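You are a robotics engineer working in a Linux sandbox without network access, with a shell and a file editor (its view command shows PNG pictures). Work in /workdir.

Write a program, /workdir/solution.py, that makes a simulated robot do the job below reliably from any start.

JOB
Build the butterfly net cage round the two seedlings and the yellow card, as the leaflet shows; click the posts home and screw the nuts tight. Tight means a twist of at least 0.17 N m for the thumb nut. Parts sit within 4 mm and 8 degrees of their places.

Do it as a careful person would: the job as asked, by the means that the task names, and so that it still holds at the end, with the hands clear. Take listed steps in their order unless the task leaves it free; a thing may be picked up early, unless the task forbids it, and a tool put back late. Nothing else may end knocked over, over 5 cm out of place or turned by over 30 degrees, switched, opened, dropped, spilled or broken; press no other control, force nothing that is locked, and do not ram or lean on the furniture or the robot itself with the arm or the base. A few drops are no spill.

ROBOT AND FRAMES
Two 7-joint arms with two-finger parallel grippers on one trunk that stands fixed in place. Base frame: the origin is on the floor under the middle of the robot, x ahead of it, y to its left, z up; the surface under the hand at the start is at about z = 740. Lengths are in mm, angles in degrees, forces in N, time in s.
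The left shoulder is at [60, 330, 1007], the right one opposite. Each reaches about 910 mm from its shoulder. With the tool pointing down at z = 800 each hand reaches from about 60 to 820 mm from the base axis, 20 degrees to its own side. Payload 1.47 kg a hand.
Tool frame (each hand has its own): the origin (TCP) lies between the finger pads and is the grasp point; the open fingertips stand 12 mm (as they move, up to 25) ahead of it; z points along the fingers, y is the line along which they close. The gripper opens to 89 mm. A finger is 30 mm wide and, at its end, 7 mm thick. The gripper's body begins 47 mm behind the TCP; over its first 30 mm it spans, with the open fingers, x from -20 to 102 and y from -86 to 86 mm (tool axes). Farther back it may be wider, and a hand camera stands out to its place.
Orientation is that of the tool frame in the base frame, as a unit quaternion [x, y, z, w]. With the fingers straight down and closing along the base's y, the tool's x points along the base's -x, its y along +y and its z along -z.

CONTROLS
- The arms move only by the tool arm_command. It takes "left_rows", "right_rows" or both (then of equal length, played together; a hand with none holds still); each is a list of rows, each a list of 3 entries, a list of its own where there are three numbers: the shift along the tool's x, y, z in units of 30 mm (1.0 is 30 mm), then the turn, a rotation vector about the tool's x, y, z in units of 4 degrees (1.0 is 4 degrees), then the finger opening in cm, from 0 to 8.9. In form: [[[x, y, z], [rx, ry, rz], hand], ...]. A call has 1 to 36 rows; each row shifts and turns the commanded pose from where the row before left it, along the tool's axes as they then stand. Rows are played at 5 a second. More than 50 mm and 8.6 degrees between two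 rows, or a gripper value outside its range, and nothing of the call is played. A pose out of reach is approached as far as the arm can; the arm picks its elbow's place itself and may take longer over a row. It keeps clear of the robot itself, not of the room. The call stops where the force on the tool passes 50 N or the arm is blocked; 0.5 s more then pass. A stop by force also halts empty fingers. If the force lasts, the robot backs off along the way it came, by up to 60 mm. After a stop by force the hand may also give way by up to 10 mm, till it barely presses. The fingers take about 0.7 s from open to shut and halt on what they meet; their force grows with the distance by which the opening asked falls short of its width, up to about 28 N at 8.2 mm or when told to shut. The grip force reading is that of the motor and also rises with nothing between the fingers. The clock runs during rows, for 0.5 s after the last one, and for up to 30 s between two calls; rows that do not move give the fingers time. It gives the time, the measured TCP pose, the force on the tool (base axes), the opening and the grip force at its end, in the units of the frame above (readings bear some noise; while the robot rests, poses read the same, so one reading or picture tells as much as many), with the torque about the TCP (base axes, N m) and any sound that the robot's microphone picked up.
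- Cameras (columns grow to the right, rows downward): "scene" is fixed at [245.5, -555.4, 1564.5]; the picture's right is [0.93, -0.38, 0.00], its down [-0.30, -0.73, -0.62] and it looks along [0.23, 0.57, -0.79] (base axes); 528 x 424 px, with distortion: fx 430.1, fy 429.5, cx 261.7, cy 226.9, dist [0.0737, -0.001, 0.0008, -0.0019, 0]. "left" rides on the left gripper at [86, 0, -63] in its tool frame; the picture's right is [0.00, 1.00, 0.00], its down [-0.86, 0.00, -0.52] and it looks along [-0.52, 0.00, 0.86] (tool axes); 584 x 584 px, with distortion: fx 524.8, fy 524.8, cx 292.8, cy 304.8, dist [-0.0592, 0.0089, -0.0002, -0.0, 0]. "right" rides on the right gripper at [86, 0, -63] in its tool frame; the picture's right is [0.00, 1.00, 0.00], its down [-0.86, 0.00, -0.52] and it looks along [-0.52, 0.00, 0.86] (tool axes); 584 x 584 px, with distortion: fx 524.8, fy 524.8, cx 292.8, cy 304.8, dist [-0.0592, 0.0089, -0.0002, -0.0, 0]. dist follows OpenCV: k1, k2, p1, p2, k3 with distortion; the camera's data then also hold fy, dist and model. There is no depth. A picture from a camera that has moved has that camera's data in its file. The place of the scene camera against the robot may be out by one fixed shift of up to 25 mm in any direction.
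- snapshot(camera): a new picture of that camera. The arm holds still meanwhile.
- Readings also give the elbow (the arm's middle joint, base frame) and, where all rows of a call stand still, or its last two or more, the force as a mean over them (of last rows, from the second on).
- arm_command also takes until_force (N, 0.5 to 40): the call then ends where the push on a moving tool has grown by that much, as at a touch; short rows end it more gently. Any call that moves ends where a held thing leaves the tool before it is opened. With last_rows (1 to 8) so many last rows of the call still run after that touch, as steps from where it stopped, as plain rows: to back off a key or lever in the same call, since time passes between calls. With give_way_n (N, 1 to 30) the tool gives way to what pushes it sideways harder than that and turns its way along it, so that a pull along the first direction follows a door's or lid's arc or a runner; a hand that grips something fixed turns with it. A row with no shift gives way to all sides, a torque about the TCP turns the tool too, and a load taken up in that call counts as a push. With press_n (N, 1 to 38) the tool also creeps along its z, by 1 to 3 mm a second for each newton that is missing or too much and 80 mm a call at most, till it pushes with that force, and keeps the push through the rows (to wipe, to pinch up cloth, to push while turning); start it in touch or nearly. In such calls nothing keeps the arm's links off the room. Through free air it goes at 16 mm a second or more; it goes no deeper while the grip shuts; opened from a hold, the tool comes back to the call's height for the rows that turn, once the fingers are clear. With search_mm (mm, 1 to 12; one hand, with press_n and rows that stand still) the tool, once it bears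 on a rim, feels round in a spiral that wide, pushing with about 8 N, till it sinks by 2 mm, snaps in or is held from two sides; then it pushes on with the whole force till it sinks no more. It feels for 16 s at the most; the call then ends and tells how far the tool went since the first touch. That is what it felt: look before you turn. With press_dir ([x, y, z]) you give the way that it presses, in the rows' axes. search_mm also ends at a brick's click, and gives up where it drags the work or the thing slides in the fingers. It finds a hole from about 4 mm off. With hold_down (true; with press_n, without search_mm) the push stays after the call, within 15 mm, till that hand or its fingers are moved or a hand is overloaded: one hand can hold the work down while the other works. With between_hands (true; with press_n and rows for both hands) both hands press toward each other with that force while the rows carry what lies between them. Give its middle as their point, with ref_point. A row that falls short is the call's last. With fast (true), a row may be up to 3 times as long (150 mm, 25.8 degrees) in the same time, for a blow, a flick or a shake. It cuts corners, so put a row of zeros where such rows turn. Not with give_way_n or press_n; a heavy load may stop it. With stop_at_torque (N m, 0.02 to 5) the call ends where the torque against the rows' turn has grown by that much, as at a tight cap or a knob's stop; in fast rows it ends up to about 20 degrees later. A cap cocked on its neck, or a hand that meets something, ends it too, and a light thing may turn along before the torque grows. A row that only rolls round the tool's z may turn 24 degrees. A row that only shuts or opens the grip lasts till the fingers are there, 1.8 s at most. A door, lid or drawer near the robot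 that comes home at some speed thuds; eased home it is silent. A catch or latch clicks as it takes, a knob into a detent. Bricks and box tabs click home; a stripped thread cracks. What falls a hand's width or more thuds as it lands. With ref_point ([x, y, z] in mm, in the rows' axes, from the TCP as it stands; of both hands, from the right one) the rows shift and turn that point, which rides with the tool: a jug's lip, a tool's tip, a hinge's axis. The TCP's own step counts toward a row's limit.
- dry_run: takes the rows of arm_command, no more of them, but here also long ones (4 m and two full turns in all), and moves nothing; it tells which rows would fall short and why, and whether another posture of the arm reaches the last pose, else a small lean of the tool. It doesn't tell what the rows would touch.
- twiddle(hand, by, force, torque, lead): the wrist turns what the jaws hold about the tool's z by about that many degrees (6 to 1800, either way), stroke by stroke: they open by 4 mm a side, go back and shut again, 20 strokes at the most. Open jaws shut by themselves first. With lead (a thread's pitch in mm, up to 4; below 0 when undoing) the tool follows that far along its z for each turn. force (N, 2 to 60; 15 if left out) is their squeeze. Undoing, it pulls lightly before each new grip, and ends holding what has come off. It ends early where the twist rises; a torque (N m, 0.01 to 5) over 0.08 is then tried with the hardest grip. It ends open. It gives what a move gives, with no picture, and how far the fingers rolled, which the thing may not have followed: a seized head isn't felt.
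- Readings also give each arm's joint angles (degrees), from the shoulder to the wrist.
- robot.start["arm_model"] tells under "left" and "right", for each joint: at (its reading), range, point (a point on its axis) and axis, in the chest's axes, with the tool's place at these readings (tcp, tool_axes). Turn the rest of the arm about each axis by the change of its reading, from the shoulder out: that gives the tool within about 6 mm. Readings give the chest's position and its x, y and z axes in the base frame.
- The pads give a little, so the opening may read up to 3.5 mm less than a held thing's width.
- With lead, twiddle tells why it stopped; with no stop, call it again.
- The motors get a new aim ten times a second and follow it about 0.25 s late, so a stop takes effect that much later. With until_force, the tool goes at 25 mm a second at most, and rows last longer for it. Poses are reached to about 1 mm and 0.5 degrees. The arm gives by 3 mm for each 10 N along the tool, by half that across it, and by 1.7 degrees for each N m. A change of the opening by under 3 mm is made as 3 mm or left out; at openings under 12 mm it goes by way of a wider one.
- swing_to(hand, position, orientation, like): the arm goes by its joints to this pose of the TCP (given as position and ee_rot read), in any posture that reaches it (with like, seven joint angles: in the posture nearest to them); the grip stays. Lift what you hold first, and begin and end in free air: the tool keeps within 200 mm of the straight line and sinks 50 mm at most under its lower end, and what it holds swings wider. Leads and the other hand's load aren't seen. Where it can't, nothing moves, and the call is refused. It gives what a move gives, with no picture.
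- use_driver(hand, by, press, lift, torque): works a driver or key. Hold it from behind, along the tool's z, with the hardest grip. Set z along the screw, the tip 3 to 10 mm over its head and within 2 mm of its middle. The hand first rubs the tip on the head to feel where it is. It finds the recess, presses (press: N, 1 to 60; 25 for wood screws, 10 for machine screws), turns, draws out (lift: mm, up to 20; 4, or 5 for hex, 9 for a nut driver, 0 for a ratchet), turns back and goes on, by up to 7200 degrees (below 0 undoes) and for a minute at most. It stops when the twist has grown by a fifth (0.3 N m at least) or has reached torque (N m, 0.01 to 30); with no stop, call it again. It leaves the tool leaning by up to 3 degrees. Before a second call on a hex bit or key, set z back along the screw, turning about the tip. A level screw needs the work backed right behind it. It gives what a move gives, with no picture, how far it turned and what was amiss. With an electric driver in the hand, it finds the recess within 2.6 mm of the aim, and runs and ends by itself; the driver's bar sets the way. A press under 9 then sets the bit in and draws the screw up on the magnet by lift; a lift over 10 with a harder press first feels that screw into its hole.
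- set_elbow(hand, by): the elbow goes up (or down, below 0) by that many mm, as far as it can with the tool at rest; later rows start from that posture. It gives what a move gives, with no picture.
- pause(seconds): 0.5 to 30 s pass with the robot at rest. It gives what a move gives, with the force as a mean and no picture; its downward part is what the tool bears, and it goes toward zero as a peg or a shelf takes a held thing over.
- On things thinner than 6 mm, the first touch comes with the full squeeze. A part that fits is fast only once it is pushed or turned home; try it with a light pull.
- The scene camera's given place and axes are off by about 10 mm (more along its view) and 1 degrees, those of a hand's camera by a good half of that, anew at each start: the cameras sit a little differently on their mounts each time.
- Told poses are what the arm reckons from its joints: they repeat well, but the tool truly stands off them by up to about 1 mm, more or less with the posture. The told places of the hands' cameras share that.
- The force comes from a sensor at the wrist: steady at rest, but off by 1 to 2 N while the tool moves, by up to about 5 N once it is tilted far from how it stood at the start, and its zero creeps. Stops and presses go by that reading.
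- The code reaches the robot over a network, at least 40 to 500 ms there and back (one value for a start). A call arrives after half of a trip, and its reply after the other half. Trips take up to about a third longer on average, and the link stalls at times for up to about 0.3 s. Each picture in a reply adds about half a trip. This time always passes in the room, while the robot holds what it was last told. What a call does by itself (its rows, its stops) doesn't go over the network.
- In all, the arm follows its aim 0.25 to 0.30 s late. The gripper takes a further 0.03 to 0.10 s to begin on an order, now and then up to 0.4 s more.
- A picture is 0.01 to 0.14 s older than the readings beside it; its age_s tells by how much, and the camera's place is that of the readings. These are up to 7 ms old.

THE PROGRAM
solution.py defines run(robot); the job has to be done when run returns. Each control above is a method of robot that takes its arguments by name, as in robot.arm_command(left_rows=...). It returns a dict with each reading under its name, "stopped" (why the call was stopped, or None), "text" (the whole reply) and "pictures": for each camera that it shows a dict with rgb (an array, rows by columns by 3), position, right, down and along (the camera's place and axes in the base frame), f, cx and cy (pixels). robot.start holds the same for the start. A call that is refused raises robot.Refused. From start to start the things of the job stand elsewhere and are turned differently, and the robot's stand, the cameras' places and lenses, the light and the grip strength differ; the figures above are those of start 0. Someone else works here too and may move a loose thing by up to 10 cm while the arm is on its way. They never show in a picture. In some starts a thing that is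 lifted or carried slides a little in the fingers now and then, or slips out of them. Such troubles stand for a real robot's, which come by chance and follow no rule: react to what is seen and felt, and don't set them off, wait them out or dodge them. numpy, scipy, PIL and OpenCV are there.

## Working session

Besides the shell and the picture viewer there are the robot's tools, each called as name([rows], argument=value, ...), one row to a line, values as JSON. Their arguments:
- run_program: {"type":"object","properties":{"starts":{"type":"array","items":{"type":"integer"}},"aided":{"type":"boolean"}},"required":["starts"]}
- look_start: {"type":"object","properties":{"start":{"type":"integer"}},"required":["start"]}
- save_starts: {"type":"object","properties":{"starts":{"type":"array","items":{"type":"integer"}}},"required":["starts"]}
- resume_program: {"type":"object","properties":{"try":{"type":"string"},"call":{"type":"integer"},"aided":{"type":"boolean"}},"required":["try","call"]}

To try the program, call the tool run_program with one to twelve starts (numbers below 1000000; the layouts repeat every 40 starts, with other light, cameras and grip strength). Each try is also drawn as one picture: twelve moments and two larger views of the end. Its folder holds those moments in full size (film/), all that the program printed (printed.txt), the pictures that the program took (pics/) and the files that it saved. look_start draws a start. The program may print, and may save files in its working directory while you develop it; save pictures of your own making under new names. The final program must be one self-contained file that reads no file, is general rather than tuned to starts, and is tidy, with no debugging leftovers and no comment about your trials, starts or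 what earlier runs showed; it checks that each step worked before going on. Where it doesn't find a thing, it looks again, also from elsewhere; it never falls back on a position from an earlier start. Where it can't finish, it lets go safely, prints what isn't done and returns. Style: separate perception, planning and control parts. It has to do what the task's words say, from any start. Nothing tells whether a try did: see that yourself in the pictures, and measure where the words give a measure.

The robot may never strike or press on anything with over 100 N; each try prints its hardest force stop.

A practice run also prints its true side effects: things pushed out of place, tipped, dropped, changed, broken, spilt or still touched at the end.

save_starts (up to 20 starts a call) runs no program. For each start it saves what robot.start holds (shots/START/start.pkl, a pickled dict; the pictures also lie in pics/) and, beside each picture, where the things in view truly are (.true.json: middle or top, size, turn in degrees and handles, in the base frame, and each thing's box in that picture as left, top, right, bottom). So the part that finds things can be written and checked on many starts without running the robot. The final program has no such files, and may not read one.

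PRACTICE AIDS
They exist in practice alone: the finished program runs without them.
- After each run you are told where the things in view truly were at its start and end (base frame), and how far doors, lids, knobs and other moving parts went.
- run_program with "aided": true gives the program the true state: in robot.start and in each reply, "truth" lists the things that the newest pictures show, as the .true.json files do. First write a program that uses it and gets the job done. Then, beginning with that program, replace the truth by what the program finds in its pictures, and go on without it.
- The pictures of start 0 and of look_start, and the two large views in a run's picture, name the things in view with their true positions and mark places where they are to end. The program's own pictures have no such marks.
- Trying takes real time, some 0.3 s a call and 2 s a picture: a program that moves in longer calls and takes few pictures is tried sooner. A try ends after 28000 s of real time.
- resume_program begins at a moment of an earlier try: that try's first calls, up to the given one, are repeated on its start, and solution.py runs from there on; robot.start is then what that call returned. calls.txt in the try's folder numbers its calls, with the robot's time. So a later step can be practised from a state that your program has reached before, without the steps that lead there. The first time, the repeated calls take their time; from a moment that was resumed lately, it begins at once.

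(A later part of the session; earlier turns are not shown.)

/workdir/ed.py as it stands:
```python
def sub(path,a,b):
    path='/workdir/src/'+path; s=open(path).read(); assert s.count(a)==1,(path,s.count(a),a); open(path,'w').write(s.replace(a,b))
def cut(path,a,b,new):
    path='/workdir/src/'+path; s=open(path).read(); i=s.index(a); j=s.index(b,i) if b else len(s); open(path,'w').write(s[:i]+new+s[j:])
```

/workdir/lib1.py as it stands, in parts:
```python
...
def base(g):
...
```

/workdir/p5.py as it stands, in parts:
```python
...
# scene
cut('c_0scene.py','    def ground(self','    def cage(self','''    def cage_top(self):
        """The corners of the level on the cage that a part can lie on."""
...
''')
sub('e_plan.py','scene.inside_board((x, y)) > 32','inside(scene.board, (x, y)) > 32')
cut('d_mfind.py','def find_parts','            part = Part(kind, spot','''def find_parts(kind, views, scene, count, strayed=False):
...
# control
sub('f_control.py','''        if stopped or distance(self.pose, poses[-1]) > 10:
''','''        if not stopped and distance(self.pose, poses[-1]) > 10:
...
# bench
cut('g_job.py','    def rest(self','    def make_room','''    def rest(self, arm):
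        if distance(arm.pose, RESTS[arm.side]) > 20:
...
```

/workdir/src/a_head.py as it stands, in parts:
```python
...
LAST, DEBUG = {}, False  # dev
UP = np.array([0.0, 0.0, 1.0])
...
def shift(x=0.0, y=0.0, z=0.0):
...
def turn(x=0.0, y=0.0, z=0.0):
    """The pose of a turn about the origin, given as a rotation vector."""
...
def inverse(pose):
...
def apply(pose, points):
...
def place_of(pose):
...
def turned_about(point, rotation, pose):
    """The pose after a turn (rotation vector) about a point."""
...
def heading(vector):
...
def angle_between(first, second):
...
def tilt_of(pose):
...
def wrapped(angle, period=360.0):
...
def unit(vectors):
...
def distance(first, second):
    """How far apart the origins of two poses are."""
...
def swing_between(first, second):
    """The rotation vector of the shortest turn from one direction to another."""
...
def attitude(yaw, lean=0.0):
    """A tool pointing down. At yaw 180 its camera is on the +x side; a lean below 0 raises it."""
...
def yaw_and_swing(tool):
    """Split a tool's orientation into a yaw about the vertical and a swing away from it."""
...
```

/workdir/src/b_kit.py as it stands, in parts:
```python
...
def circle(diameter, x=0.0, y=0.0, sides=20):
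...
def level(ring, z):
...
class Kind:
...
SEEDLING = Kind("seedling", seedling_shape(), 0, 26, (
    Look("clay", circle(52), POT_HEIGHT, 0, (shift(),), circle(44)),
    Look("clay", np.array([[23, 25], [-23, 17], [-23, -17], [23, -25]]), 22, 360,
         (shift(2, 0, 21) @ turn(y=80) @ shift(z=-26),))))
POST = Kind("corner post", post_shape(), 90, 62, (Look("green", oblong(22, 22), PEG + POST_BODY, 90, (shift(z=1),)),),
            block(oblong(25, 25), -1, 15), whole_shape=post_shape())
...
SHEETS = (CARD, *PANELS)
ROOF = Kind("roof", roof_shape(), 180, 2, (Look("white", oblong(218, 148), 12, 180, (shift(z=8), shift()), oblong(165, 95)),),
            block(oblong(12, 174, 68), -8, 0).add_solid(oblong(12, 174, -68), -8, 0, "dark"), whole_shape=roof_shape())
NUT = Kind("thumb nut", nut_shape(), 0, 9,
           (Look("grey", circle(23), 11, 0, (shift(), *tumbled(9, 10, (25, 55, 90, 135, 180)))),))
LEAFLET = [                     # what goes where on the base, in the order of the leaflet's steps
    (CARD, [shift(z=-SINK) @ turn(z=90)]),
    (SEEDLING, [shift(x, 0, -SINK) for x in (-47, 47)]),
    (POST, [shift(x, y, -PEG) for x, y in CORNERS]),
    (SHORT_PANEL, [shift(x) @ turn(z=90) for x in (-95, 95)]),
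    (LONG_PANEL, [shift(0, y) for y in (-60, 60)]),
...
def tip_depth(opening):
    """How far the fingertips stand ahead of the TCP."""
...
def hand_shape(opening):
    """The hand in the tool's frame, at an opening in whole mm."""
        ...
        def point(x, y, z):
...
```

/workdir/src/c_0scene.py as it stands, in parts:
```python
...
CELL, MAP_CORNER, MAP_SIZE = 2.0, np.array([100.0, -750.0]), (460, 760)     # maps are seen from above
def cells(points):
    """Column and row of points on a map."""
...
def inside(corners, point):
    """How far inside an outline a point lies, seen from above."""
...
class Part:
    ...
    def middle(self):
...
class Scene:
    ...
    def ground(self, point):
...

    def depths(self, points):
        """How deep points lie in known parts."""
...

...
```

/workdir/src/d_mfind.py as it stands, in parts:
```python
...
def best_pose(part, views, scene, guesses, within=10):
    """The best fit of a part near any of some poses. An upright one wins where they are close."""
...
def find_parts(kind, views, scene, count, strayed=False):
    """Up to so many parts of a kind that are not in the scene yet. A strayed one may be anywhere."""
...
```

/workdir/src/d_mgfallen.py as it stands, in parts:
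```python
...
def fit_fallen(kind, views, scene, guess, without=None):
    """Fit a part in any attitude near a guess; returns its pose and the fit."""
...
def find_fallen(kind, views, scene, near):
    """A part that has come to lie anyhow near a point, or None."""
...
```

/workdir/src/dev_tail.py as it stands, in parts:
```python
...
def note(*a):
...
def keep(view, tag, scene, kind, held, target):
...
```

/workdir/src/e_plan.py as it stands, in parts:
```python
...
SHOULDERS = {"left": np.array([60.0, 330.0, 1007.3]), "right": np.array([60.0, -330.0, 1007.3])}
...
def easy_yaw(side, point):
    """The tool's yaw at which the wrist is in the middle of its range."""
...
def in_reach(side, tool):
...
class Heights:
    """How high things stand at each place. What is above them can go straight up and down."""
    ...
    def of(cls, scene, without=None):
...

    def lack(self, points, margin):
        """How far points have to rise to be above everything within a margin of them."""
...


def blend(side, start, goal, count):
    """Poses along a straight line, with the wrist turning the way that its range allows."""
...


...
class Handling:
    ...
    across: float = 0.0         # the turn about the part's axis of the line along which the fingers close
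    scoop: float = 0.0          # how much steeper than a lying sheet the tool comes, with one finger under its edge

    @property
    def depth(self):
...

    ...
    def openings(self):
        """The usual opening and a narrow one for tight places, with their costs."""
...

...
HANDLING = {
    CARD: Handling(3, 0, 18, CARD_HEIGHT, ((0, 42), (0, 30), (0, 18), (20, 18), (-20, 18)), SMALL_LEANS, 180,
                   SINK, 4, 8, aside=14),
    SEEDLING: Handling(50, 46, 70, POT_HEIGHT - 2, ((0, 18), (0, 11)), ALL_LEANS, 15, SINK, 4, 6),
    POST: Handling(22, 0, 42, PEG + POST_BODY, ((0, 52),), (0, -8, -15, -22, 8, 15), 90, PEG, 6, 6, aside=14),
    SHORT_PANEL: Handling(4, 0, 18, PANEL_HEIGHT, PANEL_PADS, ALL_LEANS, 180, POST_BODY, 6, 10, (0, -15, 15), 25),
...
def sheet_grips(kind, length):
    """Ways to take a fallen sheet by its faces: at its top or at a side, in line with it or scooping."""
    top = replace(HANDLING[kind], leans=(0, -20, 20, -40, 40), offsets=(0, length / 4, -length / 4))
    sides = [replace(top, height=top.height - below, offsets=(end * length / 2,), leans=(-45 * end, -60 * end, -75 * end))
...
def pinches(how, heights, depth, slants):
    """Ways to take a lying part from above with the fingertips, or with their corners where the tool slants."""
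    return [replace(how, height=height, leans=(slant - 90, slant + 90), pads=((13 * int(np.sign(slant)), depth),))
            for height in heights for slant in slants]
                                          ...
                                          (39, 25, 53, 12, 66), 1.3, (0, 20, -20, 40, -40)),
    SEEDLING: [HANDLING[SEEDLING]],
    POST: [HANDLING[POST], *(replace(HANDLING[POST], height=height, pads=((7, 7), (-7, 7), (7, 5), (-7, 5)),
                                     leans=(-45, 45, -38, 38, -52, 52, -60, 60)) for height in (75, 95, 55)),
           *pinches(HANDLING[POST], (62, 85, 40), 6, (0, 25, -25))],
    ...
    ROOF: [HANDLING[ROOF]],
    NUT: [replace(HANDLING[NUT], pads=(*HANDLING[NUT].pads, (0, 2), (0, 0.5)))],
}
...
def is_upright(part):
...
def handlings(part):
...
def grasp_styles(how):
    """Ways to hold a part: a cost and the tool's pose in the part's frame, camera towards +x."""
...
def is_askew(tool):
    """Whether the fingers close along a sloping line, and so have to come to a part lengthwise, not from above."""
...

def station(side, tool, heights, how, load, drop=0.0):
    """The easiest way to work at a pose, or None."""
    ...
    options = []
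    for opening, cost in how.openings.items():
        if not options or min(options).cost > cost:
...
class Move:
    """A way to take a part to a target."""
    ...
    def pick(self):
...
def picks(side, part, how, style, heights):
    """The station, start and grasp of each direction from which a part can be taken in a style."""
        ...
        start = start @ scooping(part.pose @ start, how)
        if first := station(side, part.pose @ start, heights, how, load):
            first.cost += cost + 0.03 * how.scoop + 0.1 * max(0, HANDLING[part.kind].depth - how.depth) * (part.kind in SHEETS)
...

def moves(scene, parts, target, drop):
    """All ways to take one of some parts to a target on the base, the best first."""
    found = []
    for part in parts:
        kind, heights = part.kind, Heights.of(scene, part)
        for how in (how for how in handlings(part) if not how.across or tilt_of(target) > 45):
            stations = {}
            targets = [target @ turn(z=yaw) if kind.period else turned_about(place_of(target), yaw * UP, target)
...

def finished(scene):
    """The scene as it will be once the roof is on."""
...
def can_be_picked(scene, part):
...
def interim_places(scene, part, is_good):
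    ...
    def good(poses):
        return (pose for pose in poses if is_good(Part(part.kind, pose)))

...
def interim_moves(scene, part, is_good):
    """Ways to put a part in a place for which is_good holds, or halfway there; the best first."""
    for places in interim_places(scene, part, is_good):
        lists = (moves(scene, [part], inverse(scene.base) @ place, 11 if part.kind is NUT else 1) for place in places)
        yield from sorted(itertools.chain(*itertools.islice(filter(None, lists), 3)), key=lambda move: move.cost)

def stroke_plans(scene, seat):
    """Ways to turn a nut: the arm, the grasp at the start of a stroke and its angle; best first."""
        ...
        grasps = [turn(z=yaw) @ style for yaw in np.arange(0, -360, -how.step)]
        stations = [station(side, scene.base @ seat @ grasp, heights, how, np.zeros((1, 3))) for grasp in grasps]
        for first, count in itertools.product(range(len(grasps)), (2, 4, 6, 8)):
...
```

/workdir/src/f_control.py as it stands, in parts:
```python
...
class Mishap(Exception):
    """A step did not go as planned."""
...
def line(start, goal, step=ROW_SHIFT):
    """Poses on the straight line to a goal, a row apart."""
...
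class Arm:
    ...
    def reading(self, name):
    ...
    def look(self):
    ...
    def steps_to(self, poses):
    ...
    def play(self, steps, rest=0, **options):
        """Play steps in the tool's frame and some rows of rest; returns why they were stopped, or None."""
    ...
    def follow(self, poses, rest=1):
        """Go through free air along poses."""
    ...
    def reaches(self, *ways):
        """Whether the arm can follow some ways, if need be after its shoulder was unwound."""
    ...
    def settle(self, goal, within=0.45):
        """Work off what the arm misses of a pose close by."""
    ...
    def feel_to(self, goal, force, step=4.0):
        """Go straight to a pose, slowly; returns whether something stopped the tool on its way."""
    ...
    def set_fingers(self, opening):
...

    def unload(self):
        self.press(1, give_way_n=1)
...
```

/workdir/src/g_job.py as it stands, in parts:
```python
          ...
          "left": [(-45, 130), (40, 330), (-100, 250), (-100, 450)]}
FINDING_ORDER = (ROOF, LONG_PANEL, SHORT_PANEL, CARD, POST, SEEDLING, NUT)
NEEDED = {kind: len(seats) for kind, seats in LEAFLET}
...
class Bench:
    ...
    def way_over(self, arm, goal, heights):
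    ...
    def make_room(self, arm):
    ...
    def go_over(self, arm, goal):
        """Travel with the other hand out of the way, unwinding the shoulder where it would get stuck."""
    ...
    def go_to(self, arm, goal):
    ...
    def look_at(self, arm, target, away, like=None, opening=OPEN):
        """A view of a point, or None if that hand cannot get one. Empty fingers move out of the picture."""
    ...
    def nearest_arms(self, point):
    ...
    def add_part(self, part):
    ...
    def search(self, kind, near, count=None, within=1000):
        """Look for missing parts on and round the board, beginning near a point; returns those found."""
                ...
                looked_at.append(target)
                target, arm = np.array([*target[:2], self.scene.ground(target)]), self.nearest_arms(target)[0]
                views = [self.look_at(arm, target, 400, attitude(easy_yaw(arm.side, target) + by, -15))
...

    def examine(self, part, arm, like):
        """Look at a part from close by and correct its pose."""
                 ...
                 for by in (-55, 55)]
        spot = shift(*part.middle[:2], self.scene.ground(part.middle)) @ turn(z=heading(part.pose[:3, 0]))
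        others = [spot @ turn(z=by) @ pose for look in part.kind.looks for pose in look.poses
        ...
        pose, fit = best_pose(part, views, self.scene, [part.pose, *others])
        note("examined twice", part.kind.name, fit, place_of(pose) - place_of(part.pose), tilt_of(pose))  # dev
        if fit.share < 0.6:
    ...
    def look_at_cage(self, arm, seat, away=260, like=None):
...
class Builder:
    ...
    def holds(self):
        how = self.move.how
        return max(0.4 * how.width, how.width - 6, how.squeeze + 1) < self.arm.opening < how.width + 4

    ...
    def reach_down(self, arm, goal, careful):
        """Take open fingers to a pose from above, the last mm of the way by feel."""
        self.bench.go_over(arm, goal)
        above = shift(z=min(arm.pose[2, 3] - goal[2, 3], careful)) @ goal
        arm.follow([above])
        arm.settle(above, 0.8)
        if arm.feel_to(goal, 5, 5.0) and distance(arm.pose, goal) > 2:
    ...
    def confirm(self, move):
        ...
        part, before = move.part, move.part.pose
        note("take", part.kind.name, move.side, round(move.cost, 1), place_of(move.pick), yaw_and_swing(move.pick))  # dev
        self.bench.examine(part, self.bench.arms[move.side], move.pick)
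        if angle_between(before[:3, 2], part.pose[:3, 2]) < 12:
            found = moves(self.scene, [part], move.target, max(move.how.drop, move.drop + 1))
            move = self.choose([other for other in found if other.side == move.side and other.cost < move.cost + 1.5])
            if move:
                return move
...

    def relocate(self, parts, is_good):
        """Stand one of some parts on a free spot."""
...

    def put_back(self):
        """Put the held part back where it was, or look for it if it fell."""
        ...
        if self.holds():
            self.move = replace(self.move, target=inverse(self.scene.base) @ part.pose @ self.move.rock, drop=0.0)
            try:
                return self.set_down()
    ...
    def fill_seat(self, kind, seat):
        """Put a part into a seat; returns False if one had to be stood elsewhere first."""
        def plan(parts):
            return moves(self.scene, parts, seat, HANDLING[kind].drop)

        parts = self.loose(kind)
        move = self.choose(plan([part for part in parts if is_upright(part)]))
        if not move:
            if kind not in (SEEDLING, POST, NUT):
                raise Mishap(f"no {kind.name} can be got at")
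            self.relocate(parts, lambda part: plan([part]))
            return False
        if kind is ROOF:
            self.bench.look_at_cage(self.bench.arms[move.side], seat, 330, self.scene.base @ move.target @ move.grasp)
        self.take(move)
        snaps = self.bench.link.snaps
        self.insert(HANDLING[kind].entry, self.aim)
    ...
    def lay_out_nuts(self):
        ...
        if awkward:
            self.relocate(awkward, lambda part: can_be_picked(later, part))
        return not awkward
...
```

```bash
cd /workdir && python3 - <<'E'
from ed import *
cut('e_plan.py','    def lack(self','def blend','''    def under(self, points, margin):
        """The greatest height within a margin of each point."""
        columns, rows = np.clip(np.rint(cells(points)).astype(int), 0, np.array(MAP_SIZE) - 1).T
        return self.charts[margin][rows, columns]

    def lack(self, points, margin):
        """How far points have to rise to be above everything within a margin of them."""
        return float(np.max(self.under(points, margin) - points[:, 2]))


''')
sub('e_plan.py','offsets=(0, length / 4, -length / 4))','offsets=tuple(np.array([0, 1, -1, 2, -2]) * (length / 2 - 2) / 2))')
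sub('c_0scene.py','''    def depths(self''','''    def without(self, part):
        return replace(self, loose=[other for other in self.loose if other is not part])

    def depths(self''')
sub('e_plan.py','if is_good(Part(part.kind, pose)))','if is_good(scene.without(part), Part(part.kind, pose)))')
sub('e_plan.py','def stroke_plans','''def slid(part, offset, heights):
    """The pose of a sheet after it is slid by an offset, or None if it would run into something or tip."""
    skin, face = part.kind.shape.skin, part.pose[:3, 1] * np.sign(part.pose[2, 1])
    pose = shift(*offset) @ turned_about(part.middle, swing_between(face, UP), part.pose)
    points, highest = apply(pose, skin), apply(part.pose, skin)[:, 2].max()
    if any(heights.under(points - back * offset, margin).max() > highest - 1 for back, margin in ((0, 5), (0.3, 2), (0.6, 0))):
        return None
    under = heights.under(points, 0)
    borne = cv2.convexHull(np.float32(points[under > under.max() - 1, :2]))[:, 0]
    return shift(z=under.max() - points[:, 2].min()) @ pose if inside(borne, part.middle + offset) > 6 else None


def drags(scene, part, is_good):
    """Ways to slide a lying sheet with shut fingers until is_good holds: the arm, its first pose and the offset."""
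    if part.kind not in SHEETS or abs(part.pose[2, 1]) < 0.8:
        return
    heights, hand = Heights.of(scene, part), hand_shape(0).skin
    for offset in (offset for length in (25, 40, 60, 85, 110) for offset in level(circle(2 * length, sides=12), 0)):
        end = slid(part, offset, heights)
        if end is None or not is_good(scene.without(part), Part(part.kind, end)):
            continue
        rise = max(0, apply(end, part.kind.middle * UP)[2] - part.middle[2])
        for lean, by, side in itertools.product((0, -20, 20, -40), (0, -45, 45, -90, 90), SHOULDERS):
            tool = attitude(easy_yaw(side, part.middle) + by, lean)
            tip = apply(tool, [13 * np.sign(lean), 0, tip_depth(0)])
            tool = shift(*(part.middle + 2 * UP - tip)) @ tool
            way = [tool, *(shift(*(offset * k + rise * UP)) @ tool for k in (0.33, 0.67, 1))]
            if all(in_reach(side, pose) and heights.lack(apply(pose, hand), 5) < -1 for pose in way):
                yield side, tool, offset
                break


def is_at(part, target):
    """Whether a part sits at a target already."""
    off = inverse(target) @ part.pose
    skew = wrapped(heading(off[:3, 0]), part.kind.period) if part.kind.period else 0
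    return np.linalg.norm(apply(off, part.kind.middle * UP) - part.kind.middle * UP) < 3 and tilt_of(off) < 8 and abs(skew) < 4


def stroke_plans''')
sub('f_control.py','''    def unload(self):''','''    def wipe(self, offset, force):
        """Go sideways while pushing down with a force."""
        self.play(self.steps_to(line(self.pose, shift(*offset) @ self.pose, 5.0)), press_n=force,
                  press_dir=(-self.pose[2, :3]).tolist())

    def unload(self):''')
# ---- job
sub('g_job.py','''FINDING_ORDER =''','''ALL_ROUND = ((-60, 0), (0, -31), (0, -60), (60, 0))                       # turns and leans of views of one place
FINDING_ORDER =''')
cut('g_job.py','''                target, arm = np.array([*target[:2], self.scene.ground(target)])''','''    def examine''','''                found += self.look_round(kind, target, count - len(found))
        return found

    def look_round(self, kind, place, count):
        """Look at a place from several sides, and add the parts of a kind that show there."""
        target, arm = np.array([*place[:2], self.scene.ground(place) + 20]), self.nearest_arms(place)[0]
        views = [self.look_at(arm, target, 400, attitude(easy_yaw(arm.side, target) + by, lean)) for by, lean in ALL_ROUND]
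        views = [view for view in views if view]
        for view in views: keep(view, "round", self.scene, kind, shift(*target), None)  # dev
        fallen = kind.whole_shape and len(views) > 1 and find_fallen(kind, views, self.scene, target)
        note("looked round", target, len(views), LAST.pop("fallen", None))  # dev
        parts = [fallen] if fallen else find_parts(kind, views, self.scene, count, True)
        for part in parts:
            self.add_part(part)
        return parts

''')
cut('g_job.py','''        spot = shift(*part.middle[:2], self.scene.ground(part.middle)) @ turn''','''        note("examined twice"''','''        if part.kind.whole_shape and tilt_of(part.pose) >= 1:
            pose, fit = fit_fallen(part.kind, views, self.scene, part.pose, part)
        else:
            spot = shift(*part.middle[:2], self.scene.ground(part.middle)) @ turn(z=heading(part.pose[:3, 0]))
            others = [spot @ turn(z=by) @ pose for look in part.kind.looks for pose in look.poses
                      for by in (range(-12, 13, 3) if look.period else [0])]
            pose, fit = best_pose(part, views, self.scene, [part.pose, *others])
''')
sub('g_job.py','''max(0.4 * how.width, how.width - 6, how.squeeze + 1) <''','''max(0.4 * how.width, how.width - (3 if how.squeeze else 6)) <''')
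cut('g_job.py','''        """Take open fingers to a pose from above''','''        arm.follow([above])
        arm.settle(above, 0.8)''','''        """Take open fingers down to a pose, the last mm of the way by feel."""
        if is_askew(goal):
            above = goal @ shift(z=-careful)
            self.bench.go_over(arm, above)
        else:
            self.bench.go_over(arm, goal)
            above = shift(z=min(arm.pose[2, 3] - goal[2, 3], careful)) @ goal
''')
sub('g_job.py','''round(move.cost, 1), place_of(move.pick), yaw_and_swing(move.pick))  # dev''','''round(move.cost, 1), place_of(move.pick), yaw_and_swing(move.pick), *([] if is_upright(part) else [(move.how.height, move.how.depth, move.how.scoop, move.how.width, tilt_of(move.target))]))  # dev''')
sub('g_job.py','''            move = self.choose([other for other in found if other.side == move.side and other.cost < move.cost + 1.5])''','''            move = self.choose([other for other in found if other.side == move.side and other.cost < move.cost + 1.5
                                and (part.kind in SHEETS or tilt_of(move.target) > 45 or (other.how is HANDLING[part.kind]) == (move.how is HANDLING[part.kind]))])''') if False else None
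cut('g_job.py','''    def relocate''','''    def put_back''','''    def drag(self, parts, is_good):
        """Slide one of some parts to where is_good holds; returns whether one could be."""
        for part in parts:
            for side, tool, offset in drags(self.scene, part, is_good):
                arm = self.bench.arms[side]
                self.bench.make_room(arm)
                if arm.reaches(self.bench.way_over(arm, tool, self.bench.heights()), [tool, shift(*offset) @ tool]):
                    note("drag", side, offset, yaw_and_swing(tool))  # dev
                    arm.set_fingers(0)
                    self.bench.go_to(arm, shift(z=12) @ tool)
                    self.scene.loose.remove(part)
                    if arm.feel_to(shift(z=-12) @ tool, 3, 2.0):
                        arm.wipe(offset, 4)
                    note("dragged", place_of(arm.pose) - place_of(tool), arm.reading("force"))  # dev
                    self.bench.search(part.kind, part.middle + offset)
                    return True
        return False

    def relocate(self, parts, is_good):
        """Get one of some parts to a place for which is_good holds, or nearer to that."""
        if self.drag(parts, is_good):
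            return
        for look_again, part in itertools.product((False, True), parts):
            if look_again:
                self.bench.examine(part, self.bench.nearest_arms(part.middle)[0], None)
            move = self.choose(interim_moves(self.scene, part, is_good))
            if move:
                self.take(move)
                self.set_down()
                return
        if not self.drag(parts, can_be_picked):
            raise Mishap(f"no {parts[0].kind.name} can be got at")

''')
sub('g_job.py','''            self.move = replace(self.move, target=inverse(self.scene.base) @ part.pose @ self.move.rock, drop=0.0)
''','''            self.move = replace(self.move, target=inverse(self.scene.base) @ self.move.pick @ inverse(self.move.grasp), drop=0.0)
''')
cut('g_job.py','''        def plan(parts):''','''        if kind is ROOF:
            self.bench.look_at_cage(self.bench.arms''','''        def plan(parts):
            return self.choose(moves_to_seat(self.scene, parts, seat))

        parts = self.loose(kind)
        for part in parts:
            if kind is not POST and is_at(part, self.scene.base @ seat):
                self.scene.loose.remove(part)
                self.scene.built.append((kind, seat))
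                return True
        move = plan([part for part in parts if not is_upright(part)]) or plan(filter(is_upright, parts))
        if not move:
            self.relocate(parts, lambda scene, part: moves_to_seat(scene, [part], seat))
            return False
''')
sub('g_job.py','''lambda part: can_be_picked(later, part))''','''lambda scene, part: can_be_picked(finished(scene), part))''')
sub('e_plan.py','''def moves(scene, parts, target, drop):
    """All ways to take one of some parts to a target on the base, the best first."""
    found = []
    for part in parts:
        kind, heights = part.kind, Heights.of(scene, part)
        for how in (how for how in handlings(part) if not how.across or tilt_of(target) > 45):
''','''XX''') if False else None
cut('e_plan.py','def moves(','def finished','''def moves(scene, part, target, drop, hows):
    """All ways to take a part to a target on the base with one of some handlings, the best first."""
    kind, heights, found, stations = part.kind, Heights.of(scene, part), [], {}
    for how, side in itertools.product(hows, SHOULDERS):
        targets = [target @ turn(z=yaw) if kind.period else turned_about(place_of(target), yaw * UP, target)
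                   for yaw in np.arange(0, 360, kind.period or how.step)]
        for cost, style in grasp_styles(how):
            for (first, start, grasp), turned in itertools.product(picks(side, part, how, style, heights), targets):
                key = side, how.wide, np.int32(np.round(100 * turned @ grasp)).tobytes()
                if key not in stations:
                    load = apply(inverse(grasp), kind.shape.skin)
                    stations[key] = station(side, scene.base @ turned @ grasp, heights, how.openings, load, drop)
                if last := stations[key]:
                    outward = unit(place_of(target)[:2]) @ (turned @ grasp)[:2, 0]
                    found.append(Move(cost + first.cost + last.cost - 0.3 * outward, side, part, how, start, grasp,
                                      turned, last.lack, min(first.opening, last.opening)))
    return sorted(found, key=lambda move: move.cost)


def moves_to_seat(scene, parts, seat):
    """All ways to take one of some parts straight to a seat, the best first."""
    found = []
    for part in parts:
        hows = [how for how in handlings(part) if how.seats]
        found += moves(scene, part, seat, HANDLING[part.kind].drop, hows)
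    return sorted(found, key=lambda move: move.cost)


''')
sub('e_plan.py','''with one finger under its edge
''','''with one finger under its edge
    seats: bool = True          # whether a part that is held so can be put into its seat
''')
sub('e_plan.py','def station(side, tool, heights, how, load, drop=0.0):','def station(side, tool, heights, openings, load, drop=0.0):')
sub('e_plan.py','for opening, cost in how.openings.items():','for opening, cost in openings.items():')
sub('e_plan.py','station(side, part.pose @ start, heights, how, load)','station(side, part.pose @ start, heights, how.openings, load)')
sub('e_plan.py','heights, how, np.zeros((1, 3)))','heights, how.openings, np.zeros((1, 3)))')
sub('e_plan.py','pads=((13 * int(np.sign(slant)), depth),))','pads=((13 * int(np.sign(slant)), depth),), seats=False)')
sub('e_plan.py','SEEDLING: [HANDLING[SEEDLING]],','SEEDLING: [replace(HANDLING[SEEDLING], seats=False)],')
sub('e_plan.py','-60, 60)) for height in (75, 95, 55)),','-60, 60), seats=False) for height in (75, 95, 55)),')
sub('e_plan.py','(0, 2), (0, 0.5)))],','(0, 2), (0, 0.5)), seats=False)],')
sub('e_plan.py','''        lists = (moves(scene, [part], inverse(scene.base) @ place, 11 if part.kind is NUT else 1) for place in places)''','''        lists = (moves(scene, part, inverse(scene.base) @ place, 11 if part.kind is NUT else 1,
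                       [how for how in handlings(part) if not how.across or tilt_of(place) > 45]) for place in places)''')
sub('g_job.py','''            found = moves(self.scene, [part], move.target, max(move.how.drop, move.drop + 1))''','''            hows = [how for how in handlings(part) if (how.seats, how.across) == (move.how.seats, move.how.across)]
            found = moves(self.scene, part, move.target, max(move.how.drop, move.drop + 1), hows)''')
E
cat > t51.py <<'E'
from kv import *
import time
def desc(m): return '%s c%.1f h%.0f d%.0f sc%d w%d pitch%.0f lean@target%.0f drop%.0f tilt%.0f'%(m.side,m.cost,m.how.height,m.how.depth,m.how.scoop,m.how.width,angle_between(m.pick[:3,2],-UP),angle_between((m.target@m.grasp)[:3,2],-UP),m.drop,tilt_of(m.target))
for run,g,pose in sorted(pickle.load(open('fallen.pkl','rb')),key=lambda e:e[:2]):
    if len(sys.argv)>1 and not any(a in run for a in sys.argv[1:]): continue
    k=[k for k in load(run) if k['tag']=='drop'][g]; sc=k['scene']; kind=k['kind']; p=Part(kind,pose); sc.loose.append(p); t=time.time()
    seats=[s for kk,ss in LEAFLET if kk is kind for s in sorted(ss,key=lambda s:-(sc.base@s)[0,3]) if not any(b[0] is kind and distance(b[1],s)<1 for b in sc.built)]
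    plan=lambda s,q:moves_to_seat(s,[q],seats[0])
    M=plan(sc,p); t1=time.time()-t
    if M: out='direct %d: '%len(M)+desc(M[0])
    elif d:=next(drags(sc,p,plan),None): out='drag %s %s'%(d[0],d[2])
    elif m:=next(interim_moves(sc,p,plan),None): out='interim '+desc(m)
    elif d:=next(drags(sc,p,can_be_picked),None): out='drag2 %s %s'%(d[0],d[2])
    else: out='NONE'
    print(run[-3:],kind.name,p.middle.round(),np.round(pose[2,:3],2),out,'%.1f %.1fs'%(t1,time.time()-t),flush=True)
E
(python3 t51.py 200 202 204 206 209 212 > o1.txt &  python3 t51.py 219 220 221 222 223 228 230 233 > o2.txt; wait); cat o1.txt o2.txt
```

```text
200 long panel [ 569. -229.  774.] [0.01 1.   0.01] drag left [-21.65  12.5    0.  ] 2.8 5.4s
202 long panel [ 556. -335.  773.] [ 0.03 -1.    0.02] direct 42: right c4.5 h99 d13 sc45 w4 pitch44 lean@target0 drop0 tilt0 2.0 2.0s
204 long panel [769. -27. 790.] [0.51 0.86 0.  ] NONE 1.4 4.5s
206 short panel [ 504. -186.  770.] [-0.28  0.96  0.06] direct 34: right c6.6 h99 d13 sc45 w4 pitch51 lean@target0 drop16 tilt0 3.1 3.1s
209 short panel [ 563. -201.  775.] [ 0.   -0.91  0.42] drag left [ 0. 25.  0.] 2.3 5.1s
212 short panel [595.  84. 818.] [-0.9   0.43  0.  ] direct 32: left c3.0 h99 d26 sc0 w4 pitch72 lean@target20 drop7 tilt0 2.3 2.3s
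219 yellow card [ 641. -245.  757.] [-0.26 -0.96 -0.02] NONE 1.4 26.2s
219 corner post [490.  17. 761.] [-1.    0.01 -0.01] interim left c1.6 h55 d7 sc0 w22 pitch53 lean@target38 drop0 tilt0 0.0 1.2s
220 yellow card [659.  61. 769.] [-0.   -1.   -0.02] interim left c11.1 h53 d1 sc0 w45 pitch1 lean@target0 drop0 tilt90 0.2 18.6s
220 corner post [514. -42. 810.] [-0.  0.  1.] direct 52: right c0.2 h112 d52 sc0 w22 pitch8 lean@target8 drop0 tilt0 0.1 0.1s
221 yellow card [446. 125. 769.] [ 0.01  1.   -0.03] drag left [12.5  21.65  0.  ] 1.7 7.0s
221 corner post [453.  -1. 829.] [ 0. -0.  1.] direct 48: left c-0.1 h112 d52 sc0 w22 pitch0 lean@target0 drop0 tilt0 0.1 0.1s
222 yellow card [530. -74. 769.] [ 0.01  1.   -0.  ] drag left [  0. 110.   0.] 0.9 44.9s
222 corner post [ 420. -248.  760.] [-1.    0.01 -0.  ] interim right c5.7 h55 d7 sc0 w22 pitch45 lean@target45 drop0 tilt0 0.0 0.9s
223 yellow card [ 644. -153.  762.] [-0.01  0.95  0.32] interim left c12.2 h66 d1 sc0 w45 pitch21 lean@target40 drop0 tilt90 1.9 39.1s
223 corner post [ 707. -115.  828.] [-0.  0.  1.] direct 34: right c0.3 h112 d52 sc0 w22 pitch15 lean@target15 drop0 tilt0 0.0 0.0s
228 yellow card [474. -55. 764.] [-0.2  -0.95  0.23] drag right [55.   95.26  0.  ] 1.7 17.6s
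228 corner post [ 344. -187.  811.] [ 0. -0.  1.] direct 9: left c0.4 h112 d52 sc0 w22 pitch0 lean@target0 drop0 tilt0 0.1 0.1s
230 yellow card [ 471. -113.  762.] [0.21 0.96 0.18] NONE 1.5 63.9s
230 corner post [ 272. -252.  761.] [ 1. -0. -0.] interim left c5.8 h62 d6 sc0 w22 pitch0 lean@target0 drop0 tilt90 0.0 1.7s
233 yellow card [ 548. -173.  788.] [-0.    0.25  0.97] direct 2: left c10.0 h78 d13 sc0 w3 pitch24 lean@target20 drop0 tilt0 3.0 3.0s
233 corner post [452. -22. 760.] [-1.   -0.01 -0.  ] interim left c3.3 h75 d7 sc0 w22 pitch52 lean@target38 drop0 tilt0 0.0 1.1s
```

```bash
cd /workdir; ls; wc -l src/*.py; cat build.py; python3 build.py; wc -l solution.py; cat src/dev_tail.py
```

```text
build.py
cal_all.py
cals.pkl
dd.py
dev.py
dm.py
ed.py
f.py
fallen.pkl
kv.py
lib0.py
lib1.py
mkres.py
mont.py
o.txt
o1.txt
o2.txt
p1.py
p2.py
p3.py
p4.py
p5.py
pics
pl.py
reach.py
runs
seg.py
shots
sm.py
solution.py
src
src_bak1
src_bak2
src_bak3
src_bak4
src_bak5
src_bak6
start0
t1.py
t10.py
t11.py
t12.py
t13.py
t14.py
t15.py
t16.py
t17.py
t18.py
t19.py
t2.py
t20.py
t21.py
t22.py
t23.py
t24.py
t25.py
t26.py
t27.py
t28.py
t29.py
t3.py
t30.py
t31.py
t32.py
t33.py
t34.py
t35.py
t36.py
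t37.py
t38.py
t39.py
t4.py
t40.py
t41.py
t42.py
t43.py
t44.py
t45.py
t46.py
t47.py
t48.py
t49.py
t5.py
t50.py
t51.py
t52.py
t6.py
t7.py
t8.py
t9.py
tab.py
tab2.py
ts.py
v
v.png
x1.py
x_b1.py
x_b2.py
x_cfg.py
x_data.py
x_drop.py
x_e1.py
x_e2.py
x_hook.py
x_near.py
x_shallow.py
x_tw.py
   108 src/a_head.py
   314 src/b_kit.py
    98 src/c_0scene.py
   236 src/c_edges.py
    64 src/d_locate.py
   166 src/d_mfind.py
   104 src/d_mgfallen.py
    55 src/d_nheld.py
    60 src/dev_collect.py
    32 src/dev_tail.py
   453 src/e_plan.py
   216 src/f_control.py
   654 src/g_job.py
  2560 total
import os,sys
src=''.join(open('src/'+f).read() for f in sorted(os.listdir('src')) if f[1]=='_')
if 'final' in sys.argv: src=''.join(l for l in src.splitlines(True) if not l.rstrip().endswith('# dev'))
else: src+=open('src/dev_tail.py').read()+''.join(open(a).read() for a in sys.argv[1:])
compile(src,'solution.py','exec'); open('solution.py','w').write(src); print(len(src.splitlines()),'lines')
2500 lines
2500 solution.py


import pickle, time, traceback
np.set_printoptions(precision=1, suppress=True, linewidth=200)
DEV = dict(bench=None, kept=[], log=open('log.txt', 'w'), calls=0)
def _f(x):
    if isinstance(x, Fit): return '[%.2f %.2f/%d]' % (x.share, x.weakest, x.matched)
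    if isinstance(x, (float, np.floating)): return '%.2f' % x
    if isinstance(x, tuple): return ' '.join(_f(v) for v in x)
    return str(x)
def note(*a):
    DEV['log'].write('#%d t%.0f %s\n' % (DEV['calls'], DEV['bench'].link.readings['t'], ' '.join(_f(x) for x in a))); DEV['log'].flush()
def trace_call(control, arguments, reply):
    DEV['calls'] += 1
    if control == 'dry_run':
        if 'every row' not in reply['text']: note('   dry', reply['text'][:150])
        return
    if reply.get('heard') or (reply.get('stopped') and not arguments.get('until_force')): note('   reply', control, reply.get('heard'), reply.get('stopped'))
def _scene(s):
    names = {k.shape: k.name for k in NEEDED}; hold = {k.holder: k.name for k in NEEDED if k.holder}
    return dict(base=s.base, board=s.board, holders=[(hold[h], p) for h, p in s.holders], loose=[(p.kind.name, p.pose) for p in s.loose], built=[(k.name, p) for k, p in s.built])
def keep(view, tag, scene, kind, held, target):
    b = DEV['bench']; v = {k: x for k, x in view.__dict__.items() if k not in ('_kept', 'eye')}; v['rgb'] = cv2.imencode('.png', v['rgb'])[1]
    DEV['kept'].append(dict(tag=tag, view=v, eye=dict(view.eye.__dict__), scene=_scene(scene), kind=kind.name, held=held, target=target, truth=b.link.readings.get('truth'), call=DEV['calls'],
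                            eyes={s: dict(a.eye.__dict__) for s, a in b.arms.items()}))
def start_dev(bench): DEV['bench'] = bench
_run = run
def run(robot):
    try: _run(robot)
    except Exception:
        note(traceback.format_exc()); print(traceback.format_exc()[-700:])
    pickle.dump(DEV['kept'], open('kept.pkl', 'wb'))
```

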